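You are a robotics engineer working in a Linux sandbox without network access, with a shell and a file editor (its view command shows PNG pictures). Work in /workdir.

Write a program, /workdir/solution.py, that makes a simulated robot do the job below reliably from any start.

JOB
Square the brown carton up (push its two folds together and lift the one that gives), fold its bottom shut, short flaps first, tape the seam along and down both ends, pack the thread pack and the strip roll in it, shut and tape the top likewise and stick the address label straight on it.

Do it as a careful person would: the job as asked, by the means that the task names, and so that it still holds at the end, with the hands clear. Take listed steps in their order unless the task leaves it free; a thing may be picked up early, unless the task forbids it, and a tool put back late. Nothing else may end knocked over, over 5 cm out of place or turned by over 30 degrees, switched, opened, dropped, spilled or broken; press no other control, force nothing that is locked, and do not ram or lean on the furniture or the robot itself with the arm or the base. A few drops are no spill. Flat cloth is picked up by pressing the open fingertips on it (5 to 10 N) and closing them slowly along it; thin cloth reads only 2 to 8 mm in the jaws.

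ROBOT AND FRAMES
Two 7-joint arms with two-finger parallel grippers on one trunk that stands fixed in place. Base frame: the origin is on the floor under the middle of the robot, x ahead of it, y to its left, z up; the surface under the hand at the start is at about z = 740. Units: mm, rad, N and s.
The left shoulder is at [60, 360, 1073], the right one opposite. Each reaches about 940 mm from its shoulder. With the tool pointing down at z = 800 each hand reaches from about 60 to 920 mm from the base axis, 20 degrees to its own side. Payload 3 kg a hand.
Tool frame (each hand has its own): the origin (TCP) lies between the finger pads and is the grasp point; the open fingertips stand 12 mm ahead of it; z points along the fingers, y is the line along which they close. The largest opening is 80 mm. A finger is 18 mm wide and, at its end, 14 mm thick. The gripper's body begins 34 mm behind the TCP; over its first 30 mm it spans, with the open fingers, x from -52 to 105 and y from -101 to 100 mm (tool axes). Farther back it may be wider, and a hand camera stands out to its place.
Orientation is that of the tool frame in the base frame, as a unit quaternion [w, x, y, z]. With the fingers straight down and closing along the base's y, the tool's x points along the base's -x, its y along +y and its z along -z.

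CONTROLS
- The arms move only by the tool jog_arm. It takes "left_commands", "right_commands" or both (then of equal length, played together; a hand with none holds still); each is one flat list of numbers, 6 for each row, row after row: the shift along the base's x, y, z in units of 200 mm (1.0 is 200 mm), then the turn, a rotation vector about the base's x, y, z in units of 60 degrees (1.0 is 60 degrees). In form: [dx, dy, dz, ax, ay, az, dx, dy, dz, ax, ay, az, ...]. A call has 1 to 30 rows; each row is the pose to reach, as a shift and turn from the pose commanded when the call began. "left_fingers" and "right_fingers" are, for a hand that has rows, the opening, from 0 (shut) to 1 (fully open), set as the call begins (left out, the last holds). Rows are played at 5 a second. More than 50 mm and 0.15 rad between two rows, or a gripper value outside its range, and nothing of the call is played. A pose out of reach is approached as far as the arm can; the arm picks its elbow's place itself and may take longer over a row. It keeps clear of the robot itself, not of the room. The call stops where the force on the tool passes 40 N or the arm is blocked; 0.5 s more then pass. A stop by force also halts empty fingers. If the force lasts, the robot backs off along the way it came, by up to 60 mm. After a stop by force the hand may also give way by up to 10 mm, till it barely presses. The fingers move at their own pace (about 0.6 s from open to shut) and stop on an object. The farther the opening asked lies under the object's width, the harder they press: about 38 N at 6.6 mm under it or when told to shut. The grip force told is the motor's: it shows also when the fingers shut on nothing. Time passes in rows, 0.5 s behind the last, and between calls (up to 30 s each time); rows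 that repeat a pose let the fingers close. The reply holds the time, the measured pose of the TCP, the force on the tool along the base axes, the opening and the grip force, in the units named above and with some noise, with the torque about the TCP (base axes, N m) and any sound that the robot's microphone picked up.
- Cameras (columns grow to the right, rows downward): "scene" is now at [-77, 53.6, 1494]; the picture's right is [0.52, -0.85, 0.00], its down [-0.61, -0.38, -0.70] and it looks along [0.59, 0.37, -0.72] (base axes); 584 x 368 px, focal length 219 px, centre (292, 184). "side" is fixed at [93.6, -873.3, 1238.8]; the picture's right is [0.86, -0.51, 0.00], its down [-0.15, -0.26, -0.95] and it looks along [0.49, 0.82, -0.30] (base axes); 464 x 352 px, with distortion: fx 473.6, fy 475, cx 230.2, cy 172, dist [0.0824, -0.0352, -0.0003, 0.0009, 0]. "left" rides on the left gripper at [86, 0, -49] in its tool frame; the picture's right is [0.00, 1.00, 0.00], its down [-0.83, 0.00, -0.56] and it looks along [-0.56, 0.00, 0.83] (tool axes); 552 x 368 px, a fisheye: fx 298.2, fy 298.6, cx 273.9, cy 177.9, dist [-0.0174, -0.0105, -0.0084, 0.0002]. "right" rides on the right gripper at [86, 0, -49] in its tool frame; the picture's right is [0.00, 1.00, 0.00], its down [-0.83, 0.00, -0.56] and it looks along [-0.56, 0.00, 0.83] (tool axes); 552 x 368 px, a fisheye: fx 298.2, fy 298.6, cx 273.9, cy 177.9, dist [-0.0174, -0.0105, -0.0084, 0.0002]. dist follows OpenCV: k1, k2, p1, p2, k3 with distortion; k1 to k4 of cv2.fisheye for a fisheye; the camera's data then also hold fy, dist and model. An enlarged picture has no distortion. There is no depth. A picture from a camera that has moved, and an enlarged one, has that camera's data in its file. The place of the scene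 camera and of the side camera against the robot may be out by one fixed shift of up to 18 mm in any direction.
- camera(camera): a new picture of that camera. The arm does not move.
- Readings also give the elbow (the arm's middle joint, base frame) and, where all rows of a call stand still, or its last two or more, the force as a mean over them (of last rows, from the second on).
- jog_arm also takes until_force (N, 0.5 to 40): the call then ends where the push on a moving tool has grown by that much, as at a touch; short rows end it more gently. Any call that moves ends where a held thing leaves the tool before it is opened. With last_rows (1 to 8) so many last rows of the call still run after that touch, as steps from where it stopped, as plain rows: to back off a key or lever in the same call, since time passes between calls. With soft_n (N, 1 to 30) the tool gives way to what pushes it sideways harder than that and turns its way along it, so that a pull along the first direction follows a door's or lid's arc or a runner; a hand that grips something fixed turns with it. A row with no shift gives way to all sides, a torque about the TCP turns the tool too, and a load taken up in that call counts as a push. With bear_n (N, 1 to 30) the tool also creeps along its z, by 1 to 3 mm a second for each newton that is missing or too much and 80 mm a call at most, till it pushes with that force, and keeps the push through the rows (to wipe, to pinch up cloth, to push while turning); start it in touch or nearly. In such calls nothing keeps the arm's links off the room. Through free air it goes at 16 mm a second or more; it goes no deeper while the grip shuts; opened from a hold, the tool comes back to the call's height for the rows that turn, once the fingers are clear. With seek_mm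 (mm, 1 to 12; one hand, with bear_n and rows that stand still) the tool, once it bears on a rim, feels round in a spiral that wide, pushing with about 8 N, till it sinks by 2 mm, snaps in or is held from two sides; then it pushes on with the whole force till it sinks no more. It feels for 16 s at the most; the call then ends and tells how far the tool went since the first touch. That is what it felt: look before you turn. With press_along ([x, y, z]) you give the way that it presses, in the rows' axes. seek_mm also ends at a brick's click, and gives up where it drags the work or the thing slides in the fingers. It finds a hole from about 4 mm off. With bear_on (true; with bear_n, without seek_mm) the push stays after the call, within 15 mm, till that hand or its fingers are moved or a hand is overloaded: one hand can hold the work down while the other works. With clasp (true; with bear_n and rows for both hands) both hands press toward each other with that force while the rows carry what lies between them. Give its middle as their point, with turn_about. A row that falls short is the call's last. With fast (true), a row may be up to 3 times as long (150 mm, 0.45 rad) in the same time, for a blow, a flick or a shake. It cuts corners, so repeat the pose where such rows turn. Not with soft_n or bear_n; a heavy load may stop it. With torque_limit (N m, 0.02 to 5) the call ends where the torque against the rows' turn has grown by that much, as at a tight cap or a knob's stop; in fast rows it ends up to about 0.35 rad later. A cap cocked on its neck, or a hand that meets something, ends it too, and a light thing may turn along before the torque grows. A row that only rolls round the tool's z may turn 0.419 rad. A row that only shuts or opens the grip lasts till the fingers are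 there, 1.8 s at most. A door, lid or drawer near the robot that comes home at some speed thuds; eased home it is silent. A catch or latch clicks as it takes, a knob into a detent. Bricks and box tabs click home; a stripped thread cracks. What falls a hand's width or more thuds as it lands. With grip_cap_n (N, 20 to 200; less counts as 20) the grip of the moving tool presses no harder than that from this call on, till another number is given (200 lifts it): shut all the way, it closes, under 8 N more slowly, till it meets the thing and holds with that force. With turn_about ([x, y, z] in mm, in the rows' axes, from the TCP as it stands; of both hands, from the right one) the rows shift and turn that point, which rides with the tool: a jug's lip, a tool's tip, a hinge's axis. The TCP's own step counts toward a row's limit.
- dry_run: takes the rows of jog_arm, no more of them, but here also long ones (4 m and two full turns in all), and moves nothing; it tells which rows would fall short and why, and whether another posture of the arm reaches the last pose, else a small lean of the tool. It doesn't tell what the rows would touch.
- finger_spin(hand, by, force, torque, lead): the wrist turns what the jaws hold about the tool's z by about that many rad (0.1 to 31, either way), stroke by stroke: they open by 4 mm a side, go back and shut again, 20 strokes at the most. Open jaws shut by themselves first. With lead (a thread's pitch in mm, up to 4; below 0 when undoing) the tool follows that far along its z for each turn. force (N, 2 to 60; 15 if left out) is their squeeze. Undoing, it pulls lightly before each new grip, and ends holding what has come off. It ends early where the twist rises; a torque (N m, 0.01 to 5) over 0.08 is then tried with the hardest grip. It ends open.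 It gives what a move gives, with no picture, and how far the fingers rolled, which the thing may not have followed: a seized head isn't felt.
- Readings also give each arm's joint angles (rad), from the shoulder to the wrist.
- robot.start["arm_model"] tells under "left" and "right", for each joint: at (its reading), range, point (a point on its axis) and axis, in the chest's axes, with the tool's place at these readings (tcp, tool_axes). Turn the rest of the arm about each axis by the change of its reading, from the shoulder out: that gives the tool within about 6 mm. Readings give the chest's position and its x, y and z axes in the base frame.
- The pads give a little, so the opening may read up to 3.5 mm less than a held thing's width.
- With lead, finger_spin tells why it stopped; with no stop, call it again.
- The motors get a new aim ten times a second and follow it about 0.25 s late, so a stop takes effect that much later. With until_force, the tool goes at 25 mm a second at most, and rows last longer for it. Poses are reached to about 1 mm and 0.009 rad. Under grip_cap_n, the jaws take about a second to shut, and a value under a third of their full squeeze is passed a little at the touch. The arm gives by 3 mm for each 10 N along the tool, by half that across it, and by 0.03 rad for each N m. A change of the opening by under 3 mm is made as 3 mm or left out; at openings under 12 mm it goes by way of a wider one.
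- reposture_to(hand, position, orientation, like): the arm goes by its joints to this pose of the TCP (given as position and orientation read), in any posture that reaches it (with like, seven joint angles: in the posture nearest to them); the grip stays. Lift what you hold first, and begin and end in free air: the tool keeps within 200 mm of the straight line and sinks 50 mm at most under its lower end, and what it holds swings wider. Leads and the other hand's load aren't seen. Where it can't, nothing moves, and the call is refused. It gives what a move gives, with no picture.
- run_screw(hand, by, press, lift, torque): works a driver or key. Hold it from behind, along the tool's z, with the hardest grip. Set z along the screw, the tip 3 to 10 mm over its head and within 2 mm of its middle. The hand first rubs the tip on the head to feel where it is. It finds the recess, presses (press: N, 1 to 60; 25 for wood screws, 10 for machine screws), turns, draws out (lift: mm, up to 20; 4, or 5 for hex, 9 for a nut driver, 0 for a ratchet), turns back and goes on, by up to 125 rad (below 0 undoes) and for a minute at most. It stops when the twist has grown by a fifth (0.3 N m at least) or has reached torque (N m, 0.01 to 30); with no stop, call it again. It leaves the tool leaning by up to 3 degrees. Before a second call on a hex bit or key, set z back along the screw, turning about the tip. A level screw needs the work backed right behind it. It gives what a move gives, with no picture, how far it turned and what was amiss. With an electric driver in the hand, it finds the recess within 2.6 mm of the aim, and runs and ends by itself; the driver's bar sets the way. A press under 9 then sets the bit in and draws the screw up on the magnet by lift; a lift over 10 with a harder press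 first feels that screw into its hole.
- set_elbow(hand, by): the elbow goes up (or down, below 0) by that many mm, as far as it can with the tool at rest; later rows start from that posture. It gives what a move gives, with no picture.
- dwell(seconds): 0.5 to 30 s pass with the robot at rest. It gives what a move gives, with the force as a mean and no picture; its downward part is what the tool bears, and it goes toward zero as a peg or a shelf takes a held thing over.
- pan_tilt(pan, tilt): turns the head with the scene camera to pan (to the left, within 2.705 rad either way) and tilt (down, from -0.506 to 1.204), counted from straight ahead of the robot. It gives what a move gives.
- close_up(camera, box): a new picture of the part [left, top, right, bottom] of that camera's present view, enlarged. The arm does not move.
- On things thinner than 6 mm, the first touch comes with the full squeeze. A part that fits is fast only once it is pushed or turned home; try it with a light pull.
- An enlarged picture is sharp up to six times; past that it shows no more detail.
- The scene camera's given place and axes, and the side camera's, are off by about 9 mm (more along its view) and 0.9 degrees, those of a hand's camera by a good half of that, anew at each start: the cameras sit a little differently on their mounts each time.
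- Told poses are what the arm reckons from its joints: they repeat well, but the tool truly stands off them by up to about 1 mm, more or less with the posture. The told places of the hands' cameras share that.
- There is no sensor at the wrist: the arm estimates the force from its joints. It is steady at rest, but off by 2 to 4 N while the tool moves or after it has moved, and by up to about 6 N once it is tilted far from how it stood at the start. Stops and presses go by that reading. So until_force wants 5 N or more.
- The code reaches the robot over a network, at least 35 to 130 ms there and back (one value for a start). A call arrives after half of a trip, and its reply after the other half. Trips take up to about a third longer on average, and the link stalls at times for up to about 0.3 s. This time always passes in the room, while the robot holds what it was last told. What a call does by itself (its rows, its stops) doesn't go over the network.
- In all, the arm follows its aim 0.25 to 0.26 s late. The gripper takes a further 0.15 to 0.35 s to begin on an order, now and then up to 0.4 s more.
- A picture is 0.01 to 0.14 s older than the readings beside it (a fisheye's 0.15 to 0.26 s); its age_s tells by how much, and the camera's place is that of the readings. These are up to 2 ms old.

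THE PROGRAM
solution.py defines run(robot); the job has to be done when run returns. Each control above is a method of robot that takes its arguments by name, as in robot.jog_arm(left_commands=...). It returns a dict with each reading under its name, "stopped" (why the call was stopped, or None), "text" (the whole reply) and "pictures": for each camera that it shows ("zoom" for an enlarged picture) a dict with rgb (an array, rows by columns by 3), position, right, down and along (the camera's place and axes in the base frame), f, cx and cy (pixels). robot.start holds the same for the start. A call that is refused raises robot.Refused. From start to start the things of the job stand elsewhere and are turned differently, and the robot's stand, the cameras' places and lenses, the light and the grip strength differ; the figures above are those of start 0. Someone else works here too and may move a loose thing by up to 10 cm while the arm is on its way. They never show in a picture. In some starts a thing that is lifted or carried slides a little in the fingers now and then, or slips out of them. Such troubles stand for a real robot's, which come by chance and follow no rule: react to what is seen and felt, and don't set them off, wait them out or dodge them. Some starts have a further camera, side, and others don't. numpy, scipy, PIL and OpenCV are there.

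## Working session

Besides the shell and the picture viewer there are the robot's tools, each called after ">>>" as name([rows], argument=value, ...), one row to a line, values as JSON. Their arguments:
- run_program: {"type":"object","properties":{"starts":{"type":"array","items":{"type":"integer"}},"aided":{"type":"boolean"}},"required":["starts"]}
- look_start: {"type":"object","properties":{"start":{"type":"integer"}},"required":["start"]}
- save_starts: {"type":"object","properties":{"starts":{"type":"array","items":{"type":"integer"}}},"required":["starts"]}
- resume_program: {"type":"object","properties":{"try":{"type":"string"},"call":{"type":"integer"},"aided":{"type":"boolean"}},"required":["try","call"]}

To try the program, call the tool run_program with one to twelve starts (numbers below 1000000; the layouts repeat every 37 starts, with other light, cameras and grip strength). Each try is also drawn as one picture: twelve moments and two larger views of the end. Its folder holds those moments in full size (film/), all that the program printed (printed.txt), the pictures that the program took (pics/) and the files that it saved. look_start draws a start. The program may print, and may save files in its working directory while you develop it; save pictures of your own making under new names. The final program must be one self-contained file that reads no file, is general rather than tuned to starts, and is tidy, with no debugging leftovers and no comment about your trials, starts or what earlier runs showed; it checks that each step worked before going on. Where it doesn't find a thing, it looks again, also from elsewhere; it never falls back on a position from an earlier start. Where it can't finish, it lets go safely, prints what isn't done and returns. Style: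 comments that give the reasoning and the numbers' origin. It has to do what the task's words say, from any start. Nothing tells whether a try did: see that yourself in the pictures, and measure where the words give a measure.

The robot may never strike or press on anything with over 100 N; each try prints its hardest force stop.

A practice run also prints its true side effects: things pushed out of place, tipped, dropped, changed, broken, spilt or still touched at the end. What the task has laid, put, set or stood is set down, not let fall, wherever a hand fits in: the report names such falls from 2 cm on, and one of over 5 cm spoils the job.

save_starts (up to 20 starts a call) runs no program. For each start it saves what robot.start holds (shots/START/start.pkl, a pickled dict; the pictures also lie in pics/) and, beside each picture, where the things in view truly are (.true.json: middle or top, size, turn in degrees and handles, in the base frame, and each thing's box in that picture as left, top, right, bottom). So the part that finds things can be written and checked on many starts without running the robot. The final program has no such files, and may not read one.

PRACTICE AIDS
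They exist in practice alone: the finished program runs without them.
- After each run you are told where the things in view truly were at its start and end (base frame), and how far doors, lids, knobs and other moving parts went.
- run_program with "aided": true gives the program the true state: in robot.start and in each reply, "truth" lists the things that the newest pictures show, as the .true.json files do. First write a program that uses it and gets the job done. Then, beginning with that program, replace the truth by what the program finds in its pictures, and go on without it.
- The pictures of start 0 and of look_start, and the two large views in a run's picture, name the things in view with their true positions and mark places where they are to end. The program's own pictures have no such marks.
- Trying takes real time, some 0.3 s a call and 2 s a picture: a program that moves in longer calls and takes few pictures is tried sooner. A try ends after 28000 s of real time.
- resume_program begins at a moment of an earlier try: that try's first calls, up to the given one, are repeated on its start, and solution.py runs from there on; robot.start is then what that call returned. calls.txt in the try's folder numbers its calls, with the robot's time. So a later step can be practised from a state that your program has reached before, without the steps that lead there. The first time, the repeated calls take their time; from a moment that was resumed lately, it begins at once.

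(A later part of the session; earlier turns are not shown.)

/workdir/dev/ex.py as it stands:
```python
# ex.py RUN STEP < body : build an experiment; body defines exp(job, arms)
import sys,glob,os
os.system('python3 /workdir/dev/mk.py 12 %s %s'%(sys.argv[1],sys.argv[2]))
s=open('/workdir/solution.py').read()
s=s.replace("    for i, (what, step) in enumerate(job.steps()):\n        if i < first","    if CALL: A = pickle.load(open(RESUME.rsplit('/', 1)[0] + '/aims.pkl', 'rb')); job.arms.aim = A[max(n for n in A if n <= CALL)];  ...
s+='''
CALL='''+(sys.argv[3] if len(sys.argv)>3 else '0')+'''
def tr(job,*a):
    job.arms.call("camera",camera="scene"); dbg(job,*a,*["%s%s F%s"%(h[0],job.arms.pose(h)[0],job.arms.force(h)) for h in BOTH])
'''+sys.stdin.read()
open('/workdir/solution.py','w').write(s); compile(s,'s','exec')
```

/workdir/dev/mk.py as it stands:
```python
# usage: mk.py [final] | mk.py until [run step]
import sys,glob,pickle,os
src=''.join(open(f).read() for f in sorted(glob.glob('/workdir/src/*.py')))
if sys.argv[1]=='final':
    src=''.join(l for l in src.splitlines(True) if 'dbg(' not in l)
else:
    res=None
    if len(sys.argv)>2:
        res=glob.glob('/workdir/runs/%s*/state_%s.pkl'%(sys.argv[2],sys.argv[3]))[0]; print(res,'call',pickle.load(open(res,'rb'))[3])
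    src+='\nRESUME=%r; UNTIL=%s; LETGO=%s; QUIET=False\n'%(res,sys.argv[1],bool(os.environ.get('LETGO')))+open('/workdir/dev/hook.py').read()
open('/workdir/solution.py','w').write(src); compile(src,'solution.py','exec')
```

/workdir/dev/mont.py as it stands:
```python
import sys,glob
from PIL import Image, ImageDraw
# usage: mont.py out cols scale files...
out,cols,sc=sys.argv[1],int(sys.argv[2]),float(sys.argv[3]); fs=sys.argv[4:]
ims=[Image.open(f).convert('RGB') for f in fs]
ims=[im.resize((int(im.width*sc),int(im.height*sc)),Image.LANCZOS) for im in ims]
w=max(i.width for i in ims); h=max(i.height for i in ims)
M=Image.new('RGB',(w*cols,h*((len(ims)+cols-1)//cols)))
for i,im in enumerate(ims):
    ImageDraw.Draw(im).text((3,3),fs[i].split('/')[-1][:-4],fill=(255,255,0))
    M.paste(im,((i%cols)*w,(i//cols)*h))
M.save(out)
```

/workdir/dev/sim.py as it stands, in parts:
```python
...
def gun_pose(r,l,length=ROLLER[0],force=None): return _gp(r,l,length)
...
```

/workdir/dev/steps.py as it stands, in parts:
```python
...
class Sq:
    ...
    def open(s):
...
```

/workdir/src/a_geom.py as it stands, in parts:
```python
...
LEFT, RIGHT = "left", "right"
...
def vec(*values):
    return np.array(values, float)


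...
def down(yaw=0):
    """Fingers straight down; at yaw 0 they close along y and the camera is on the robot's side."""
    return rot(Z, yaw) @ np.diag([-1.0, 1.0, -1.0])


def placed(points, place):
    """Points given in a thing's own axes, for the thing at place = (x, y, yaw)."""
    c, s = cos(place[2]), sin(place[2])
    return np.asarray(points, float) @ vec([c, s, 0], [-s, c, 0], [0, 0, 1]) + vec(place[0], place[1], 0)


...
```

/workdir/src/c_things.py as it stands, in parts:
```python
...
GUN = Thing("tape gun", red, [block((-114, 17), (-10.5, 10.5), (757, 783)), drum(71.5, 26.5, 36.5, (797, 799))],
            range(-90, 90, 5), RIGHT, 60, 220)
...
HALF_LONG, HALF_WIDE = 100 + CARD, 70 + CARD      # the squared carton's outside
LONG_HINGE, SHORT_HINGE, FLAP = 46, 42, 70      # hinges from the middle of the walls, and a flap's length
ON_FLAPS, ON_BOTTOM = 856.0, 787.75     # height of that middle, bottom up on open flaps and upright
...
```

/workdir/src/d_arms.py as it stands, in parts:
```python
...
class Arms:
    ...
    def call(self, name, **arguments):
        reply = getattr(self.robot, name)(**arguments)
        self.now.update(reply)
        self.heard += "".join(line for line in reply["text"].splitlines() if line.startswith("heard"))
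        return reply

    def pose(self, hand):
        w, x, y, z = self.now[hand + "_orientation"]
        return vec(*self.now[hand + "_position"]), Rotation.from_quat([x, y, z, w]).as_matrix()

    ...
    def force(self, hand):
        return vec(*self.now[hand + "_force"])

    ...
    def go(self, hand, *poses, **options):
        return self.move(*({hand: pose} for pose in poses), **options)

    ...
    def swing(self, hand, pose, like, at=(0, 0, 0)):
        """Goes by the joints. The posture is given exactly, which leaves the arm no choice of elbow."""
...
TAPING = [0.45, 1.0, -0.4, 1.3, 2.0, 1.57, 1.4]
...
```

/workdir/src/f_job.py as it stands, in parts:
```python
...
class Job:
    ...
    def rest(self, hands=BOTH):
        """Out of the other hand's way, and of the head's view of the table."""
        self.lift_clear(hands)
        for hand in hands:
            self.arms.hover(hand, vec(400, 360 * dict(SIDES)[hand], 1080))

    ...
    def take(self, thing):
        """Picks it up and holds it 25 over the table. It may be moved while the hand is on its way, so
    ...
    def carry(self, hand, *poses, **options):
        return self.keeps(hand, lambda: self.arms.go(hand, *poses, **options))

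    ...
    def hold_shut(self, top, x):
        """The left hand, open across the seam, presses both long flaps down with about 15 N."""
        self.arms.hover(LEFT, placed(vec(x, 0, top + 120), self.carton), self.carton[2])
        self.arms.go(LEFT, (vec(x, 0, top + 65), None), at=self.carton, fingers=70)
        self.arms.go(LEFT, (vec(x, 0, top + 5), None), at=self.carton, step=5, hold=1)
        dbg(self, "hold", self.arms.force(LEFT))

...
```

View /workdir/runs/070_start15/film.png

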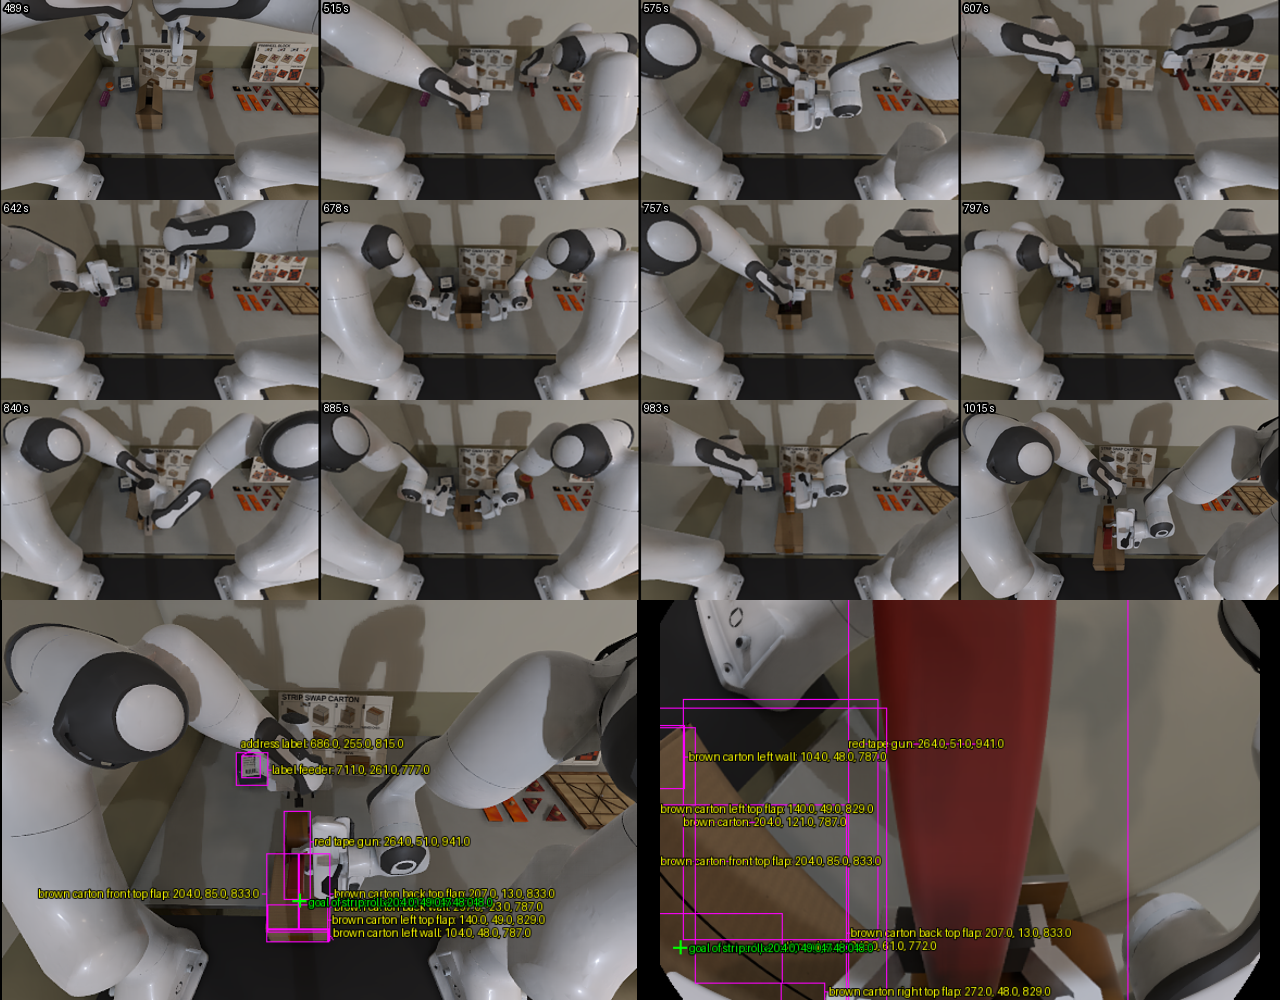

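```bash
cd /workdir; python3 - <<'E'
import json
L=[json.loads(l) for l in open('runs/070_start15/log.jsonl')]
for l in L:
    r=l['r']
    if (276<=l['n']<=290 or 308<=l['n']<=318 or 476<=l['n']<=490) and l['name']!='camera':
        g=[t for t in r.get('truth',[]) if t['name']=='red tape gun']
        print(l['n'],l['name'][:3],r['right_position'],r['right_force'],r['right_torque'][1],[x for x in r['text'].splitlines() if x.startswith('heard')],g and (g[0]['centre'],g[0]['yaw'],g[0]['tilt']))
E
grep -n "def tape" -A62 runs/055_start5/solution.py | head -100; grep -l "snap" runs/0[45]*/printed.txt
```

```text
276 jog [695.5, -389.5, 770.0] [1.3, -0.8, 0.8] 0.06 [] ([734.0, -376.0, 769.0], -6.0, 0)
277 jog [695.2, -389.5, 770.1] [-0.1, 0.0, 0.0] -0.04 [] ([734.0, -376.0, 769.0], -5.0, 0)
278 jog [695.5, -389.8, 794.8] [-0.3, 0.2, -4.7] -0.04 [] ([734.0, -376.0, 793.0], -5.0, 0)
279 jog [480.2, -299.6, 1070.5] [-0.1, -0.2, -5.0] 0.06 [] ([517.0, -282.0, 1069.0], 0.0, 0)
280 rep [650.7, -189.7, 1125.2] [0.1, -3.2, -4.3] 0.0 [] ([651.0, -189.0, 1084.0], -179.0, 90)
281 jog [671.7, 59.5, 1118.2] [-0.2, -1.9, -3.4] 0.05 [] ([675.0, 60.0, 1077.0], -180.0, 90)
282 jog [685.1, 60.4, 985.3] [0.6, -2.5, -3.2] 0.2 [] ([681.0, 61.0, 944.0], -180.0, 90)
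283 jog [685.7, 60.8, 976.6] [1.9, -2.0, -2.6] -0.43 [] ([678.0, 62.0, 936.0], -180.0, 90)
284 jog [684.3, 59.8, 976.9] [7.1, -1.6, -3.5] -0.92 [] ([677.0, 60.0, 936.0], -180.0, 90)
285 jog [684.1, 59.1, 1000.6] [6.7, -1.4, -5.3] -0.86 ['heard: rip'] ([677.0, 60.0, 960.0], -180.0, 90)
286 jog [684.0, 59.2, 1025.2] [6.1, -2.1, -4.5] -0.59 ['heard: rip'] ([676.0, 60.0, 984.0], -180.0, 90)
287 jog [660.5, 60.7, 1066.6] [1.3, -2.3, -4.9] 0.09 [] ([660.0, 62.0, 1025.0], -180.0, 90)
288 jog [617.7, 59.6, 1084.0] [0.6, -1.4, -4.4] 0.07 [] ([625.0, 60.0, 1043.0], -179.0, 90)
289 jog [601.7, 59.9, 1080.4] [1.5, -2.8, 5.0] 0.46 ['heard: rip'] ([609.0, 61.0, 1040.0], 180.0, 90)
290 jog [601.9, 60.2, 1080.2] [1.7, -2.3, 5.2] 0.72 [] ([609.0, 61.0, 1040.0], 179.0, 90)
308 jog [232.9, 56.0, 1008.4] [-5.3, -2.9, -3.8] 1.04 ['heard: snap'] ([270.0, 57.0, 991.0], 0.0, 90)
309 jog [208.5, 55.5, 1009.4] [0.4, -2.8, -4.2] 0.38 [] ([246.0, 57.0, 992.0], 0.0, 90)
310 jog [208.9, 55.5, 1009.3] [0.8, -2.5, -4.6] 0.33 [] ([246.0, 57.0, 992.0], 0.0, 90)
311 jog [208.9, 55.6, 1009.3] [0.5, -3.1, -4.3] 0.18 [] ([246.0, 57.0, 992.0], 0.0, 90)
312 rep [208.7, 55.8, 1009.3] [0.4, -3.6, -3.7] 0.15 [] ([246.0, 57.0, 992.0], 0.0, 90)
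313 jog [208.6, 55.5, 1100.2] [0.2, -3.3, -4.0] 0.36 [] ([246.0, 57.0, 1083.0], 0.0, 90)
314 jog [645.9, -190.3, 1124.7] [0.3, -2.9, -4.4] -0.02 [] ([646.0, -189.0, 1083.0], 180.0, 90)
315 rep [479.9, -299.8, 1070.1] [-0.5, 0.1, -4.8] 0.08 [] ([517.0, -283.0, 1069.0], 0.0, 0)
316 jog [695.9, -389.0, 1069.8] [-0.2, -0.9, -3.4] 0.09 [] ([735.0, -376.0, 1068.0], -6.0, 0)
317 jog [695.9, -388.8, 785.3] [0.1, 0.0, -4.0] 0.15 [] ([734.0, -375.0, 784.0], -6.0, 0)
318 jog [695.7, -389.0, 770.3] [-1.0, 0.5, -2.4] -0.19 [] ([734.0, -376.0, 769.0], -6.0, 0)
476 jog [695.6, -389.6, 770.2] [-0.9, -0.2, 1.5] -0.28 [] ([734.0, -376.0, 769.0], -6.0, 0)
477 jog [695.2, -389.5, 770.3] [-2.5, -1.5, 2.7] -0.32 [] ([734.0, -376.0, 769.0], -5.0, 0)
478 jog [695.4, -389.8, 795.3] [-0.7, 0.7, -4.7] 0.02 [] ([734.0, -376.0, 794.0], -5.0, 0)
479 jog [480.4, -300.2, 1069.8] [-0.3, 0.4, -4.4] 0.05 [] ([518.0, -283.0, 1068.0], 0.0, 0)
480 rep [658.0, -180.4, 1125.1] [-0.9, -2.3, -4.6] 0.01 [] ([658.0, -179.0, 1083.0], -177.0, 90)
481 jog [670.0, 70.4, 1049.7] [-0.2, -2.2, -3.2] -0.21 [] ([673.0, 71.0, 1008.0], -177.0, 90)
482 jog [683.5, 70.3, 916.6] [-4.1, -3.3, 3.2] -0.37 [] ([679.0, 71.0, 875.0], -177.0, 90)
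483 jog [684.5, 70.4, 908.4] [2.2, -2.9, -3.3] -0.39 ['heard: rip'] ([676.0, 71.0, 867.0], -177.0, 90)
484 jog [683.1, 70.1, 907.8] [6.0, -1.9, -3.9] -0.62 [] ([675.0, 71.0, 867.0], -178.0, 90)
485 jog [682.5, 70.0, 931.6] [5.5, -2.1, -5.2] -0.94 ['heard: snap, rip'] ([675.0, 70.0, 890.0], -177.0, 90)
486 jog [682.3, 70.0, 956.4] [6.5, -1.4, -5.0] -1.13 ['heard: rip'] ([675.0, 70.0, 915.0], -177.0, 90)
487 jog [659.2, 69.5, 998.1] [0.1, -2.4, -3.9] -0.01 [] ([658.0, 70.0, 956.0], -177.0, 90)
488 jog [616.8, 67.4, 1016.1] [0.1, -1.9, -4.1] 0.34 [] ([624.0, 69.0, 975.0], -177.0, 90)
489 jog [604.7, 66.1, 1013.7] [12.1, -1.4, 6.4] -1.25 ['heard: rip'] ([616.0, 68.0, 973.0], -178.0, 90)
490 jog [600.7, 66.6, 1007.2] [1.2, -3.1, -4.3] 0.02 [] ([608.0, 68.0, 966.0], -176.0, 90)
runs/042_start5/printed.txt
runs/044_start5/printed.txt
runs/045_start5/printed.txt
```

```bash
cd /workdir; for r in runs/04[2-9]* runs/05*; do echo $r $(ls $r | tr '\n' ' ') $(grep -c -i snap $r/calls.txt); done 2>/dev/null | cut -c1-150; grep -n -i "snap" runs/04[245]_start5/printed.txt | cut -c1-200; head -30 runs/050_start5/printed.txt | cut -c1-200; head -30 runs/051_start5/printed.txt | cut -c1-200; python3 - <<'E'
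import json
L=[json.loads(l) for l in open('runs/070_start15/log.jsonl')]
print([l['r']['text'] for l in L if l['n']==485][0][-700:])
E
```

```text
runs/042_start5 calls.txt film film.png log.jsonl pics printed.txt solution.py 0
runs/043_start5 calls.txt film film.png log.jsonl pics printed.txt solution.py 0
runs/044_start5 calls.txt film film.png log.jsonl pics printed.txt solution.py 0
runs/045_start5 calls.txt film film.png log.jsonl pics printed.txt solution.py 0
runs/046_start5 calls.txt film film.png log.jsonl pics printed.txt solution.py 0
runs/047_start5 calls.txt film film.png log.jsonl pics printed.txt solution.py 0
runs/048_start5 calls.txt film film.png log.jsonl pics printed.txt solution.py 0
runs/049_start5 calls.txt film film.png log.jsonl pics printed.txt solution.py 0
runs/050_start5 calls.txt film film.png log.jsonl pics printed.txt solution.py 0
runs/051_start5 calls.txt film film.png log.jsonl pics printed.txt solution.py 0
runs/052_start5 calls.txt film film.png log.jsonl pics printed.txt solution.py 0
runs/053_start5 calls.txt film film.png log.jsonl pics printed.txt solution.py 0
runs/054_start5 calls.txt film film.png log.jsonl pics printed.txt solution.py 0
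runs/055_start5 calls.txt film film.png log.jsonl pics printed.txt solution.py 0
runs/056_start13 calls.txt data.pkl film film.png log.jsonl pics printed.txt solution.py 0
runs/056_start15 calls.txt data.pkl film film.png log.jsonl pics printed.txt solution.py 0
runs/056_start18 calls.txt data.pkl film film.png log.jsonl pics printed.txt solution.py 0
runs/056_start2 calls.txt data.pkl film film.png log.jsonl pics printed.txt solution.py 0
runs/056_start20 calls.txt data.pkl film film.png log.jsonl pics printed.txt solution.py 0
runs/056_start21 calls.txt data.pkl film film.png log.jsonl pics printed.txt solution.py 0
runs/056_start25 calls.txt data.pkl film film.png log.jsonl pics printed.txt solution.py 0
runs/056_start29 calls.txt data.pkl film film.png log.jsonl pics printed.txt solution.py 0
runs/056_start32 calls.txt data.pkl film film.png log.jsonl pics printed.txt solution.py 0
runs/056_start6 calls.txt data.pkl film film.png log.jsonl pics printed.txt solution.py 0
runs/057_start1 calls.txt film film.png log.jsonl pics printed.txt solution.py 0
runs/058_start15 calls.txt film film.png fit_011.png fit_015.png fit_022.png log.jsonl pics printed.txt solution.py state_0.pkl 0
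runs/059_start15 calls.txt film film.png fit_009.png fit_023.png fit_028.png fit_032.png fit_034.png fit_036.png fit_039.png fit_044.png fit_046.png f
runs/042_start5/printed.txt:30:#27 307.4 r [ 267.5   -2.2 1027.3] err [-0.5 -0.2  0.4] F [ 0.1  0.8 -2.8] op 22.6 ey -393.0 heard: snap
runs/044_start5/printed.txt:21:#29 ((90, 25), 58, 6) res -6.6 cx 524.4 L 172.5 F [0.6 0.4 3.6] tau 0.09 op 22.1 heard: snap
runs/045_start5/printed.txt:28:#39 [-112.  -52.   42.   90.    3.] at -111.9 -51.7 cx 520.4 L 177.3 F [-7.3  0.  -1. ] tau 0.92 op 22.3 heard: snap
#3 383.5 l [499.7 160.9 841.1] err [ 0.2 -0.3  0.7] F [-2.  -4.   4.8] op 40.0 ey 336.0 
#3 383.5 r [ 500.4 -100.3  841.6] err [ 0.9 -0.1  1.2] F [0.  2.7 4.7] op 40.0 ey -320.2 
   TRUTH C [499.0, 102.0, 787.0] yaw 0.0 tilt 90 | bbf:90 btf:-97 bw:91 fbf:90 ftf:-98 ltf:0 lw:88 rbf:93 rtf:0 rw:88
   TRUTH C [499.0, 102.0, 787.0] yaw 0.0 tilt 90 | bbf:90 btf:-49 bw:91 fbf:90 ftf:-50 ltf:0 lw:88 rbf:93 rtf:0 rw:88
[0.003, -0.136, 0.209, 2.419, 0.035, 0.862, 0.187] [-0.003, -0.25, 0.26, 2.538, 0.086, 0.846, 0.19]
   TRUTH C [499.0, 102.0, 787.0] yaw 0.0 tilt 90 | bbf:90 btf:-49 bw:91 fbf:90 ftf:-50 ltf:0 lw:88 rbf:93 rtf:0 rw:88
#23 413.6 l [525.3  41.9 807.7] err [ 0.8 -0.6  1.7] F [-2.1 -1.1  5. ] op 37.0 ey 275.9 
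   TRUTH C [498.0, 96.0, 787.0] yaw -3.0 tilt 89 | bbf:90 btf:-49 bw:91 ftf:-77 ltf:0 lw:88 rbf:93 rtf:0 rw:88 | thread pack {'centre': [540.0, 42.0, 784.0], 'size': [105.0, 38.0, 50.0], 'yaw': -180.0
   TRUTH C [499.0, 103.0, 787.0] yaw -1.0 tilt 90 | bbf:90 btf:-49 bw:91 ftf:-50 ltf:0 lw:88 rbf:92 rtf:0 rw:88 | thread pack {'centre': [544.0, 51.0, 775.0], 'size': [105.0, 38.0, 50.0], 'yaw': -179.
   TRUTH C [499.0, 103.0, 787.0] yaw -1.0 tilt 90 | bbf:90 btf:-49 bw:91 ftf:-50 ltf:0 lw:88 rbf:92 rtf:0 rw:88
#43 443.9 l [458.5  21.9 809.8] err [ 1.  -0.6  3.8] F [-0.5 -1.   9.2] op 52.0 ey 285.1 
   TRUTH C [499.0, 103.0, 787.0] yaw -1.0 tilt 90 | btf:-72 bw:91 fbf:90 ftf:-53 ltf:0 lw:88 rtf:0 rw:88 | strip roll {'centre': [458.0, 22.0, 784.0], 'size': [54.0, 54.0, 51.0], 'yaw': -118.0, 'tilt'
   TRUTH C [498.0, 102.0, 787.0] yaw 0.0 tilt 90 | btf:-49 bw:91 fbf:90 ftf:-50 ltf:0 lw:88 rbf:92 rtf:0 rw:88 | strip roll {'centre': [457.0, 20.0, 776.0], 'size': [54.0, 54.0, 51.0], 'yaw': -119.0, 
RESUME 47
[0.216, 0.557, 0.344, 1.566, -0.211, 1.054, -0.955] [-0.11, -0.503, 0.564, 2.704, 0.335, 0.895, 1.758]
#49 456.1 l [670.1  30.6 883.7] err [ 0.6  0.1 -0.5] F [0.8 0.  0.9] op 80.0 ey 275.1 
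#49 456.1 r [330.2  30.8 884.1] err [ 0.7  0.3 -0.1] F [-0.7 -1.1  1.1] op 80.0 ey -162.0 
[0.234, 0.681, 0.314, 1.607, -0.255, 0.894, -0.929] [-0.763, -0.639, 1.778, 2.417, 0.925, 0.815, 1.904]
#50 461.1 l [621.1  30.2 834.8] err [-0.4 -0.3  3.5] F [-4.5  0.5  8.3] op 80.0 ey 274.2 
#50 461.1 r [379.5  30.6 833.6] err [2.  0.1 2.4] F [5.4 0.4 7.1] op 80.0 ey -114.1 
   TRUTH C [496.0, 102.0, 787.0] yaw 0.0 tilt 90 | btf:-49 bw:91 fbf:90 ftf:-50 ltf:109 lw:88 rtf:113 rw:88
   TRUTH C [496.0, 102.0, 787.0] yaw 0.0 tilt 90 | btf:-49 bw:91 fbf:90 ftf:-50 ltf:56 lw:88 rtf:58 rw:88
#56 470.4 l [499.4  70.4 843. ] err [-0.1 -0.1  1.2] F [-0.5  1.7  4.4] op 79.6 ey 294.8 
   TRUTH C [489.0, 103.0, 787.0] yaw 1.0 tilt 90 | btf:-49 bw:91 fbf:90 ftf:-50 ltf:90 lw:88 rbf:91 rtf:90 rw:88
#58 repost right [ 499.4 -182.3  928.2] [0.237, 0.19, -0.218, 2.457, 1.44, 1.292, 0.522] [199.0, -345.1, 1368.1] 
#61 484.1 r [499.6  -4.  858.3] err [0.1 0.9 2.4] F [-0.1 -2.1  4.9] op 49.9 ey -269.9 
   TRUTH C [489.0, 104.0, 787.0] yaw 1.0 tilt 90 | btf:75 bw:91 fbf:90 ftf:-50 ltf:90 lw:88 rtf:90 rw:88
#64 489.5 r [500.  -10.1 850.3] err [0.5 0.4 2.2] F [-0.3  0.4  5.9] op 49.9 ey -270.0 
   TRUTH C [489.0, 104.0, 787.0] yaw 1.0 tilt 90 | btf:84 bw:91 fbf:90 ftf:-50 ltf:89 lw:88 rbf:90 rtf:89 rw:88
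#66 490.6 r [499.7  -9.4 847.2] err [0.2 1.1 2.1] F [0.2 1.6 6.2] op 49.9 ey -269.0 
#4 591.3 l [424.6  26.9 842.4] err [ 0.1 -1.1  1.9] F [-0.9 -0.5  5.2] op 79.8 ey 270.1 
   TRUTH C [533.0, 161.0, 887.0] yaw -79.0 tilt 177 | btf:-6 bw:91 ftf:-50 lbf:94 ltf:50 lw:89 rtf:-1
   TRUTH C [533.0, 161.0, 887.0] yaw -79.0 tilt 177 | btf:-6 bw:91 ftf:-50 lbf:94 ltf:50 lw:89 rtf:-1 rw:89 | red tape gun {'centre': [636.0, -409.0, 769.0], 'size': [307.0, 125.0, 58.0], 'yaw': 35.0,
#8 repost right [ 615.9 -445.2  919.9] [-1.038, 0.403, 0.909, 2.145, -0.447, 0.796, -0.457] [202.8, -474.0, 1344.1] 
#11 600.5 r [ 615.4 -444.6  770.2] err [-0.5  0.3  0.2] F [-0.2 -0.4  2.1] op 22.1 ey -512.2 
#12 603.7 r [ 615.6 -444.7 1070. ] err [-0.3  0.2  0. ] F [ 0.7 -1.7 -3.9] op 22.1 ey -399.1 
[ 615.9 -444.9  770. ] 35.0
#13 repost right [ 779.  -200.2 1105.5] [0.234, 0.756, -0.459, 1.368, 1.794, 1.822, 1.511] [332.0, -333.0, 1252.0] 
#15 613.6 r [761.6  28.1 900.5] err [-0.   0.1 -0.2] F [-1.5 -0.5 -2.1] op 22.1 ey -241.1 
#16 [112. -52. -38. -90.   6.] at 107.0 -48.8 cx 495.5 L 178.0 F [ 1.4 -0.5 -2.3] tau -0.04 op 22.1 
#17 [112. -52. -38. -90.   6.] at 107.4 -48.6 cx 490.5 L 178.0 F [ 1.   0.8 -3.4] tau -0.03 op 22.1 
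#18 [112. -52. -38. -90.   6.] at 107.0 -48.7 cx 485.9 L 178.0 F [-0.9 -0.3 -2.4] tau 0.01 op 22.1 
#19 [112. -52. -38. -90.   6.] at 107.9 -48.6 cx 480.9 L 178.0 F [-0.1 -0.1 -2.4] tau 0.0 op 22.1 
#20 [112. -52. -38. -90.   6.] at 107.6 -48.9 cx 476.8 L 178.0 F [-0.6 -0.1 -1.5] tau 0.03 op 22.1 
#21 [112. -52. -38. -90.   6.] at 107.6 -48.4 cx 472.4 L 178.0 F [ 0.7  1.1 -4. ] tau 0.05 op 22.1 
#22 [112. -28. -38. -90.   6.] at 107.6 -24.3 cx 468.0 L 178.0 F [-0.5 -0.3 -4.1] tau -0.06 op 22.1 
#23 [112.  -3. -38. -90.   6.] at 107.5 0.5 cx 465.8 L 178.0 F [-0.8  0.5 -3.2] tau 0.08 op 22.1 
#25 [ 97.  18. -15.] at 97.2 17.8 cx 465.8 L 178.0 F [ 0.2 -0.3 -1.5] tau 0.14 op 22.1 
#26 [ 80.  12. -15.   0.   7.] at 84.8 8.0 cx 465.8 L 178.0 F [ 1.5 -1.7 -2.4] tau 0.03 op 22.1 
#29 639.3 l [424.2  27.6 868.3] err [-0.3 -0.4  0.8] F [ 0.8 -0.5 -0.4] op 79.8 ey 280.1 
   TRUTH C [544.0, 165.0, 890.0] yaw -77.0 tilt 173 | bbf:90 btf:-16 bw:91 fbf:90 ftf:-49 lbf:94 ltf:50 lw:89 rbf:91 rtf:0 rw:89
#32 [55. 12.  5.  0. 10.] at 56.5 9.1 cx 465.8 L 178.0 F [-0.2  1.  -3.4] tau 0.24 op 22.1 
#33 [10. 12. 12.  0. 10.] at 9.8 8.8 cx 466.9 L 176.3 F [ 0.5 -0.4 -3.3] tau 0.3 op 22.1 
#34 [-40.  12.  12.   0.  10.] at -40.3 9.1 cx 468.1 L 174.3 F [ 0.1  0.8 -2.2] tau 0.28 op 22.1 
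#35 [-70.  12.  25.   0.   9.] at -72.8 8.2 cx 469.2 L 172.6 F [ 0.8  0.8 -3.4] tau 0.29 op 22.1 
#36 [-90.  12.  42.   0.   6.] at -93.0 8.6 cx 469.2 L 172.6 F [ 0.5 -0.5 -2.4] tau 0.34 op 22.1 
   TRUTH C [537.0, 178.0, 890.0] yaw -83.0 tilt 172 | bbf:90 btf:-17 bw:91 fbf:90 ftf:-49 lbf:94 ltf:50 lw:89 rbf:91 rtf:0 rw:89
#39 662.6 l [570.   27.2 843.6] err [ 0.5 -0.8  3.6] F [-1.7 -1.4  6.7] op 79.8 ey 250.0 
   TRUTH C [717.0, 38.0, 889.0] yaw -63.0 tilt 175 | bbf:90 btf:5 bw:91 fbf:90 ftf:3 lbf:94 ltf:50 lw:89 rtf:0 rw:89
RESUME 40 469.1692765203542 172.58182974768198
]
left_torque: [0.08, -0.08, 0.19]
left_opening: 68.7
left_grip_force: 0.2
left_joint angles: [-0.017, 0.18, 0.742, 2.609, -0.311, 0.412, 1.049]
left_elbow: [176.9, 305.9, 1373.1]
right_position: [682.5, 70.0, 931.6]
right_orientation: [0.636, -0.62, -0.338, -0.312]
right_force: [5.5, -2.1, -5.2]
right_torque: [0.12, -0.94, -0.3]
right_opening: 22.1
right_grip_force: 42.7
right_joint angles: [0.593, 0.869, -0.297, 1.553, 1.983, 1.492, 1.381]
right_elbow: [316.1, -217.0, 1217.1]
right joints allow a turn about the tool's z of: [0.698, -5.411]
chest position: [-0.1, 0.1, 1073.0]
chest axes: [[1.0, 0.0, 0.0001], [0.0, 1.0, 0.0], [-0.0001, 0.0, 1.0]]
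head pan, tilt: [0.0, 0.852]
heard: snap, rip
```

```bash
cd /workdir; python3 dev/ex.py 070 11 <<'E'
def exp(job,arms):
    self=job; top=ON_BOTTOM+LONG_HINGE+1.75; end=HALF_LONG+8.5
    self.rest([RIGHT]); self.hold_shut(top,-67)
    _, position, yaw = self.take(GUN)
    self.carry(RIGHT, (position + 300 * Z, None), (vec(480, -300, 1070), down()), step=25)
    arms.swing(RIGHT, gun_pose(vec(100, -250, 980), -25), TAPING, at=self.carton)
    arms.go(RIGHT, gun_pose(vec(end + 25, 0, top + 60), -20), at=self.carton)
    def pic():
        arms.call("dwell",seconds=.5); arms.call("camera",camera="right"); arms.call("close_up",camera="left",box=[176,200,376,340])
    pic()
    def roll(x,up,lean,*push):
        arms.go(RIGHT, gun_pose(vec(x+1, 0, top + up), lean, 178, *push), at=self.carton, step=4, turn=3, hold=2)
        p,R=arms.pose(RIGHT); r=p-R@vec(178,37.5,0)-placed(vec(x+1,0,top+up),self.carton)
        print(x,up,lean,r,arms.force(RIGHT),arms.now["right_torque"][1],arms.heard); arms.heard=""
    roll(end+19,-52,-15); pic()
    for lean in(-15,-20,-25,-30):
        roll(end+10,-52,lean); roll(end,-52,lean,6*X)
    pic()
    roll(end,-40,-30,6*X); roll(end,-28,-30,6*X); roll(end,-15,-30,6*X); roll(end,-3,-30,6*X)
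    roll(end+2,10,-28); roll(end-2,19,-23); roll(92,18,-15); pic(); roll(89,12,-15,7*Z); roll(75,12,-15,7*Z); pic()
E
```

```text
/workdir/runs/070_start15/state_11.pkl call 463
```

>>> resume_program(try="070_start15", call=463, aided=true)

```text
start 15: the program ran to its end; ended at 993 s after 51 calls; force stops 0; side effects: swap carton back top is still touched; swap carton front top is still touched; swap gun is still touched; picture: runs/071_start15/film.png
truly, at the start (base frame, mm): brown carton middle [565.0, 38.0, 742.0], turned -90.0 degrees; thread pack middle [479.0, 334.0, 765.0], turned -77.0 degrees; brown carton inside top [525.0, 38.0, 813.0], turned -90.0 degrees; strip roll middle [562.0, 255.0, 765.0], turned -103.0 degrees; address label middle [686.0, 255.0, 815.0], turned -78.0 degrees; brown carton back bottom flap middle [483.0, -102.0, 751.0], turned to 0.0 degrees (shut 90.0, open 0.0); brown carton back wall middle [565.0, -102.0, 751.0], turned to 178.0 degrees (shut 90.0, open 0.0); brown carton right bottom flap middle [487.0, -132.0, 744.0], turned to -0.0 degrees (shut 90.0, open 0.0); brown carton right wall middle [565.0, -132.0, 744.0], turned to 2.0 degrees (shut 90.0, open 0.0); brown carton back top flap middle [646.0, -102.0, 751.0], turned to 0.0 degrees (shut 90.0, open 0.0); brown carton right top flap middle [642.0, -132.0, 744.0], turned to -0.0 degrees (shut 90.0, open 0.0); brown carton front bottom flap middle [483.0, 38.0, 742.0], turned to 0.0 degrees (shut 90.0, open 0.0); carton leaflet middle [782.0, -50.0, 873.0], turned -92.0 degrees; brown carton left bottom flap middle [487.0, 68.0, 748.0], turned to 0.0 degrees (shut 90.0, open 0.0); brown carton left wall middle [565.0, 68.0, 748.0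], turned to 2.0 degrees (shut 90.0, open 0.0); brown carton front top flap middle [646.0, 38.0, 742.0], turned to 0.0 degrees (shut 90.0, open 0.0)
truly, at the end (base frame, mm): brown carton middle [433.0, 131.0, 787.0], turned 2.0 degrees; thread pack middle [477.0, 72.0, 772.0], turned 2.0 degrees; strip roll middle [394.0, 47.0, 772.0], turned 110.0 degrees; address label middle [686.0, 255.0, 815.0], turned -78.0 degrees; brown carton left top flap middle [371.0, 58.0, 829.0], turned to 90.0 degrees (shut 90.0, open 0.0); red tape gun middle [602.0, 68.0, 970.0], turned -177.0 degrees; brown carton left wall middle [335.0, 56.0, 787.0], turned to 88.8 degrees (shut 90.0, open 0.0); brown carton front top flap middle [434.0, 95.0, 833.0], turned to 90.3 degrees (shut 90.0, open 0.0); brown carton back top flap middle [439.0, 23.0, 833.0], turned to 90.3 degrees (shut 90.0, open 0.0); brown carton left bottom flap middle [371.0, 58.0, 745.0], turned to 89.7 degrees (shut 90.0, open 0.0); brown carton back wall middle [440.0, -12.0, 787.0], turned to 91.2 degrees (shut 90.0, open 0.0); brown carton front bottom flap middle [434.0, 95.0, 742.0], turned to 90.1 degrees (shut 90.0, open 0.0); brown carton back bottom flap middle [439.0, 23.0, 742.0], turned to 90.1 degrees (shut 90.0, open 0.0); brown carton right top flap middle [503.0, 61.0, 829.0], turned to 90.0 degrees (shut 90.0, open 0.0); brown carton right bottom flap middle [503.0, 61.0, 745.0], turned to 89.7 degrees (shut 90.0, open 0.0); brown carton right wall middle [538.0, 63.0, 787.0], turned to 88.8 degrees (shut 90.0, open 0.0)
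truly, parts that move: brown carton back bottom flap turns from 90 (shut) to 0 (open) degrees: 0 at the start, 0 to 90.6 on the way, 90.1 at the end; brown carton back wall turns from 90 (shut) to 0 (open) degrees: 178 at the start, 91.2 to 178 on the way, 91.2 at the end; brown carton right bottom flap turns from 90 (shut) to 0 (open) degrees: -0 at the start, -0 to 94.2 on the way, 89.7 at the end; brown carton right wall turns from 90 (shut) to 0 (open) degrees: 2 at the start, 2 to 88.8 on the way, 88.8 at the end; brown carton back top flap turns from 90 (shut) to 0 (open) degrees: 0 at the start, -97.9 to 90.3 on the way, 90.3 at the end; brown carton right top flap turns from 90 (shut) to 0 (open) degrees: -0 at the start, -0 to 113.1 on the way, 90 at the end; brown carton front bottom flap turns from 90 (shut) to 0 (open) degrees: 0 at the start, 0 to 90.6 on the way, 90.1 at the end; brown carton left bottom flap turns from 90 (shut) to 0 (open) degrees: 0 at the start, 0 to 95.3 on the way, 89.7 at the end
  #467 hold [-3.3  1.6 20.8] || C [433.0, 131.0, 787.0] y2.0 t90
  #471 spot tape gun [ 696.  -389.3   -5. ] share 0.99 err [0.3 0.6 1. ]
  #475 spot tape gun [ 697.9 -388.9   -5.1] share 0.96 err [2.2 0.9 0.9]
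131.0 -52 -15 [0.2 0.5 1. ] [-0.1 -2.8 -3.9] 0.04 
122.0 -52 -15 [-0.2  0.1  0.6] [ 0.7 -2.3 -4.8] 0.02 
112.0 -52 -15 [-0.9  0.8  1.7] [ 6.1 -1.  -3.7] -0.75 heard: rip
122.0 -52 -20 [ 0.6  0.2 -0. ] [ 0.6 -2.4 -4.2] 0.03 
112.0 -52 -20 [-0.8  0.1  1.9] [ 5.3 -2.5 -3.6] -0.64 
122.0 -52 -25 [-0.2  0.7  0.4] [-0.3 -1.4 -4.1] -0.01 
112.0 -52 -25 [-0.7 -0.1  1.9] [ 6.1 -1.6 -4.9] -0.53 
122.0 -52 -30 [ 0.6  0.4 -0.3] [-0.8 -2.1 -2.7] -0.11 
112.0 -52 -30 [-0.3 -0.3  1.8] [ 6.7 -2.9 -3.9] -0.8 
  #500 jog_arm heard: snap, rip
112.0 -40 -30 [-0.6 -0.5  1. ] [ 6.2 -2.3 -5. ] -1.03 heard: snap, rip
112.0 -28 -30 [-0.7 -0.5  2. ] [ 5.9 -2.4 -5. ] -0.94 heard: rip
112.0 -15 -30 [-0.7 -0.8  2.2] [ 6.7 -2.3 -4.1] -0.67 heard: rip
112.0 -3 -30 [-0.7 -1.1  1.5] [ 5.7 -2.5 -4.8] -0.65 
114.0 10 -28 [-0.  -0.3  0.5] [ 1.1 -2.9 -4.7] 0.03 
110.0 19 -23 [-0.   0.1  0.2] [-0.5 -3.2 -3.8] 0.13 
92 18 -15 [-1.2 -0.1  0.9] [ 0.7 -2.9 -4.2] 0.07 
89 12 -15 [1.6 0.8 1.5] [ 1.5 -2.9  4.8] 0.44 heard: rip
75 12 -15 [1.2 1.3 1.6] [ 3.  -2.4  5.2] 0.43 heard: rip
```

```bash
cd /workdir; ls runs/071_start15/pics/*.png | tail -10; python3 dev/mont.py dev/m.png 3 0.9 $(ls runs/071_start15/pics/*_right.png | tail -5) $(ls runs/071_start15/pics/*_zoom.png | tail -1)
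```

```text
runs/071_start15/pics/543_right.png
runs/071_start15/pics/544_zoom.png
runs/071_start15/pics/547_right.png
runs/071_start15/pics/548_zoom.png
runs/071_start15/pics/558_right.png
runs/071_start15/pics/559_zoom.png
runs/071_start15/pics/569_right.png
runs/071_start15/pics/570_zoom.png
runs/071_start15/pics/574_right.png
runs/071_start15/pics/575_zoom.png
```

View /workdir/dev/m.png

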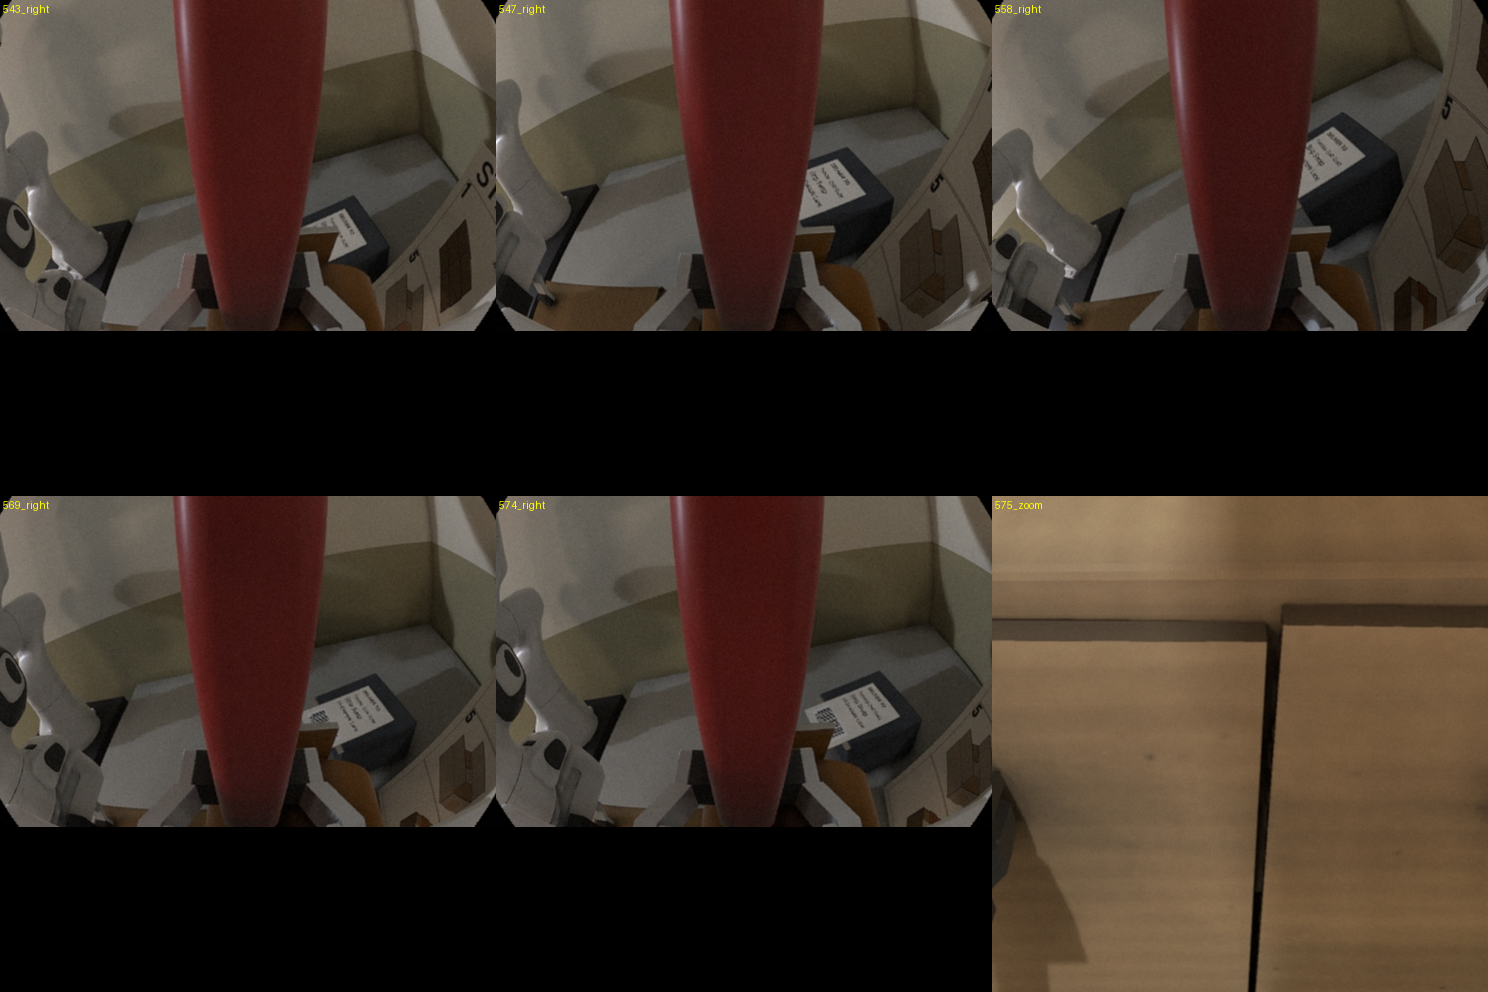

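```bash
cd /workdir; ls runs/00*/pics/*zoom.png | head -20; python3 dev/mont.py dev/m.png 4 0.6 $(ls runs/00*/pics/*zoom.png | head -12)
```

```text
runs/003_start0/pics/003_zoom.png
runs/003_start0/pics/004_zoom.png
runs/003_start0/pics/005_zoom.png
runs/004_start10/pics/003_zoom.png
runs/004_start10/pics/004_zoom.png
runs/004_start10/pics/007_zoom.png
runs/004_start10/pics/008_zoom.png
runs/004_start10/pics/010_zoom.png
runs/004_start10/pics/013_zoom.png
runs/004_start10/pics/016_zoom.png
runs/004_start10/pics/018_zoom.png
runs/004_start10/pics/019_zoom.png
runs/004_start10/pics/020_zoom.png
```

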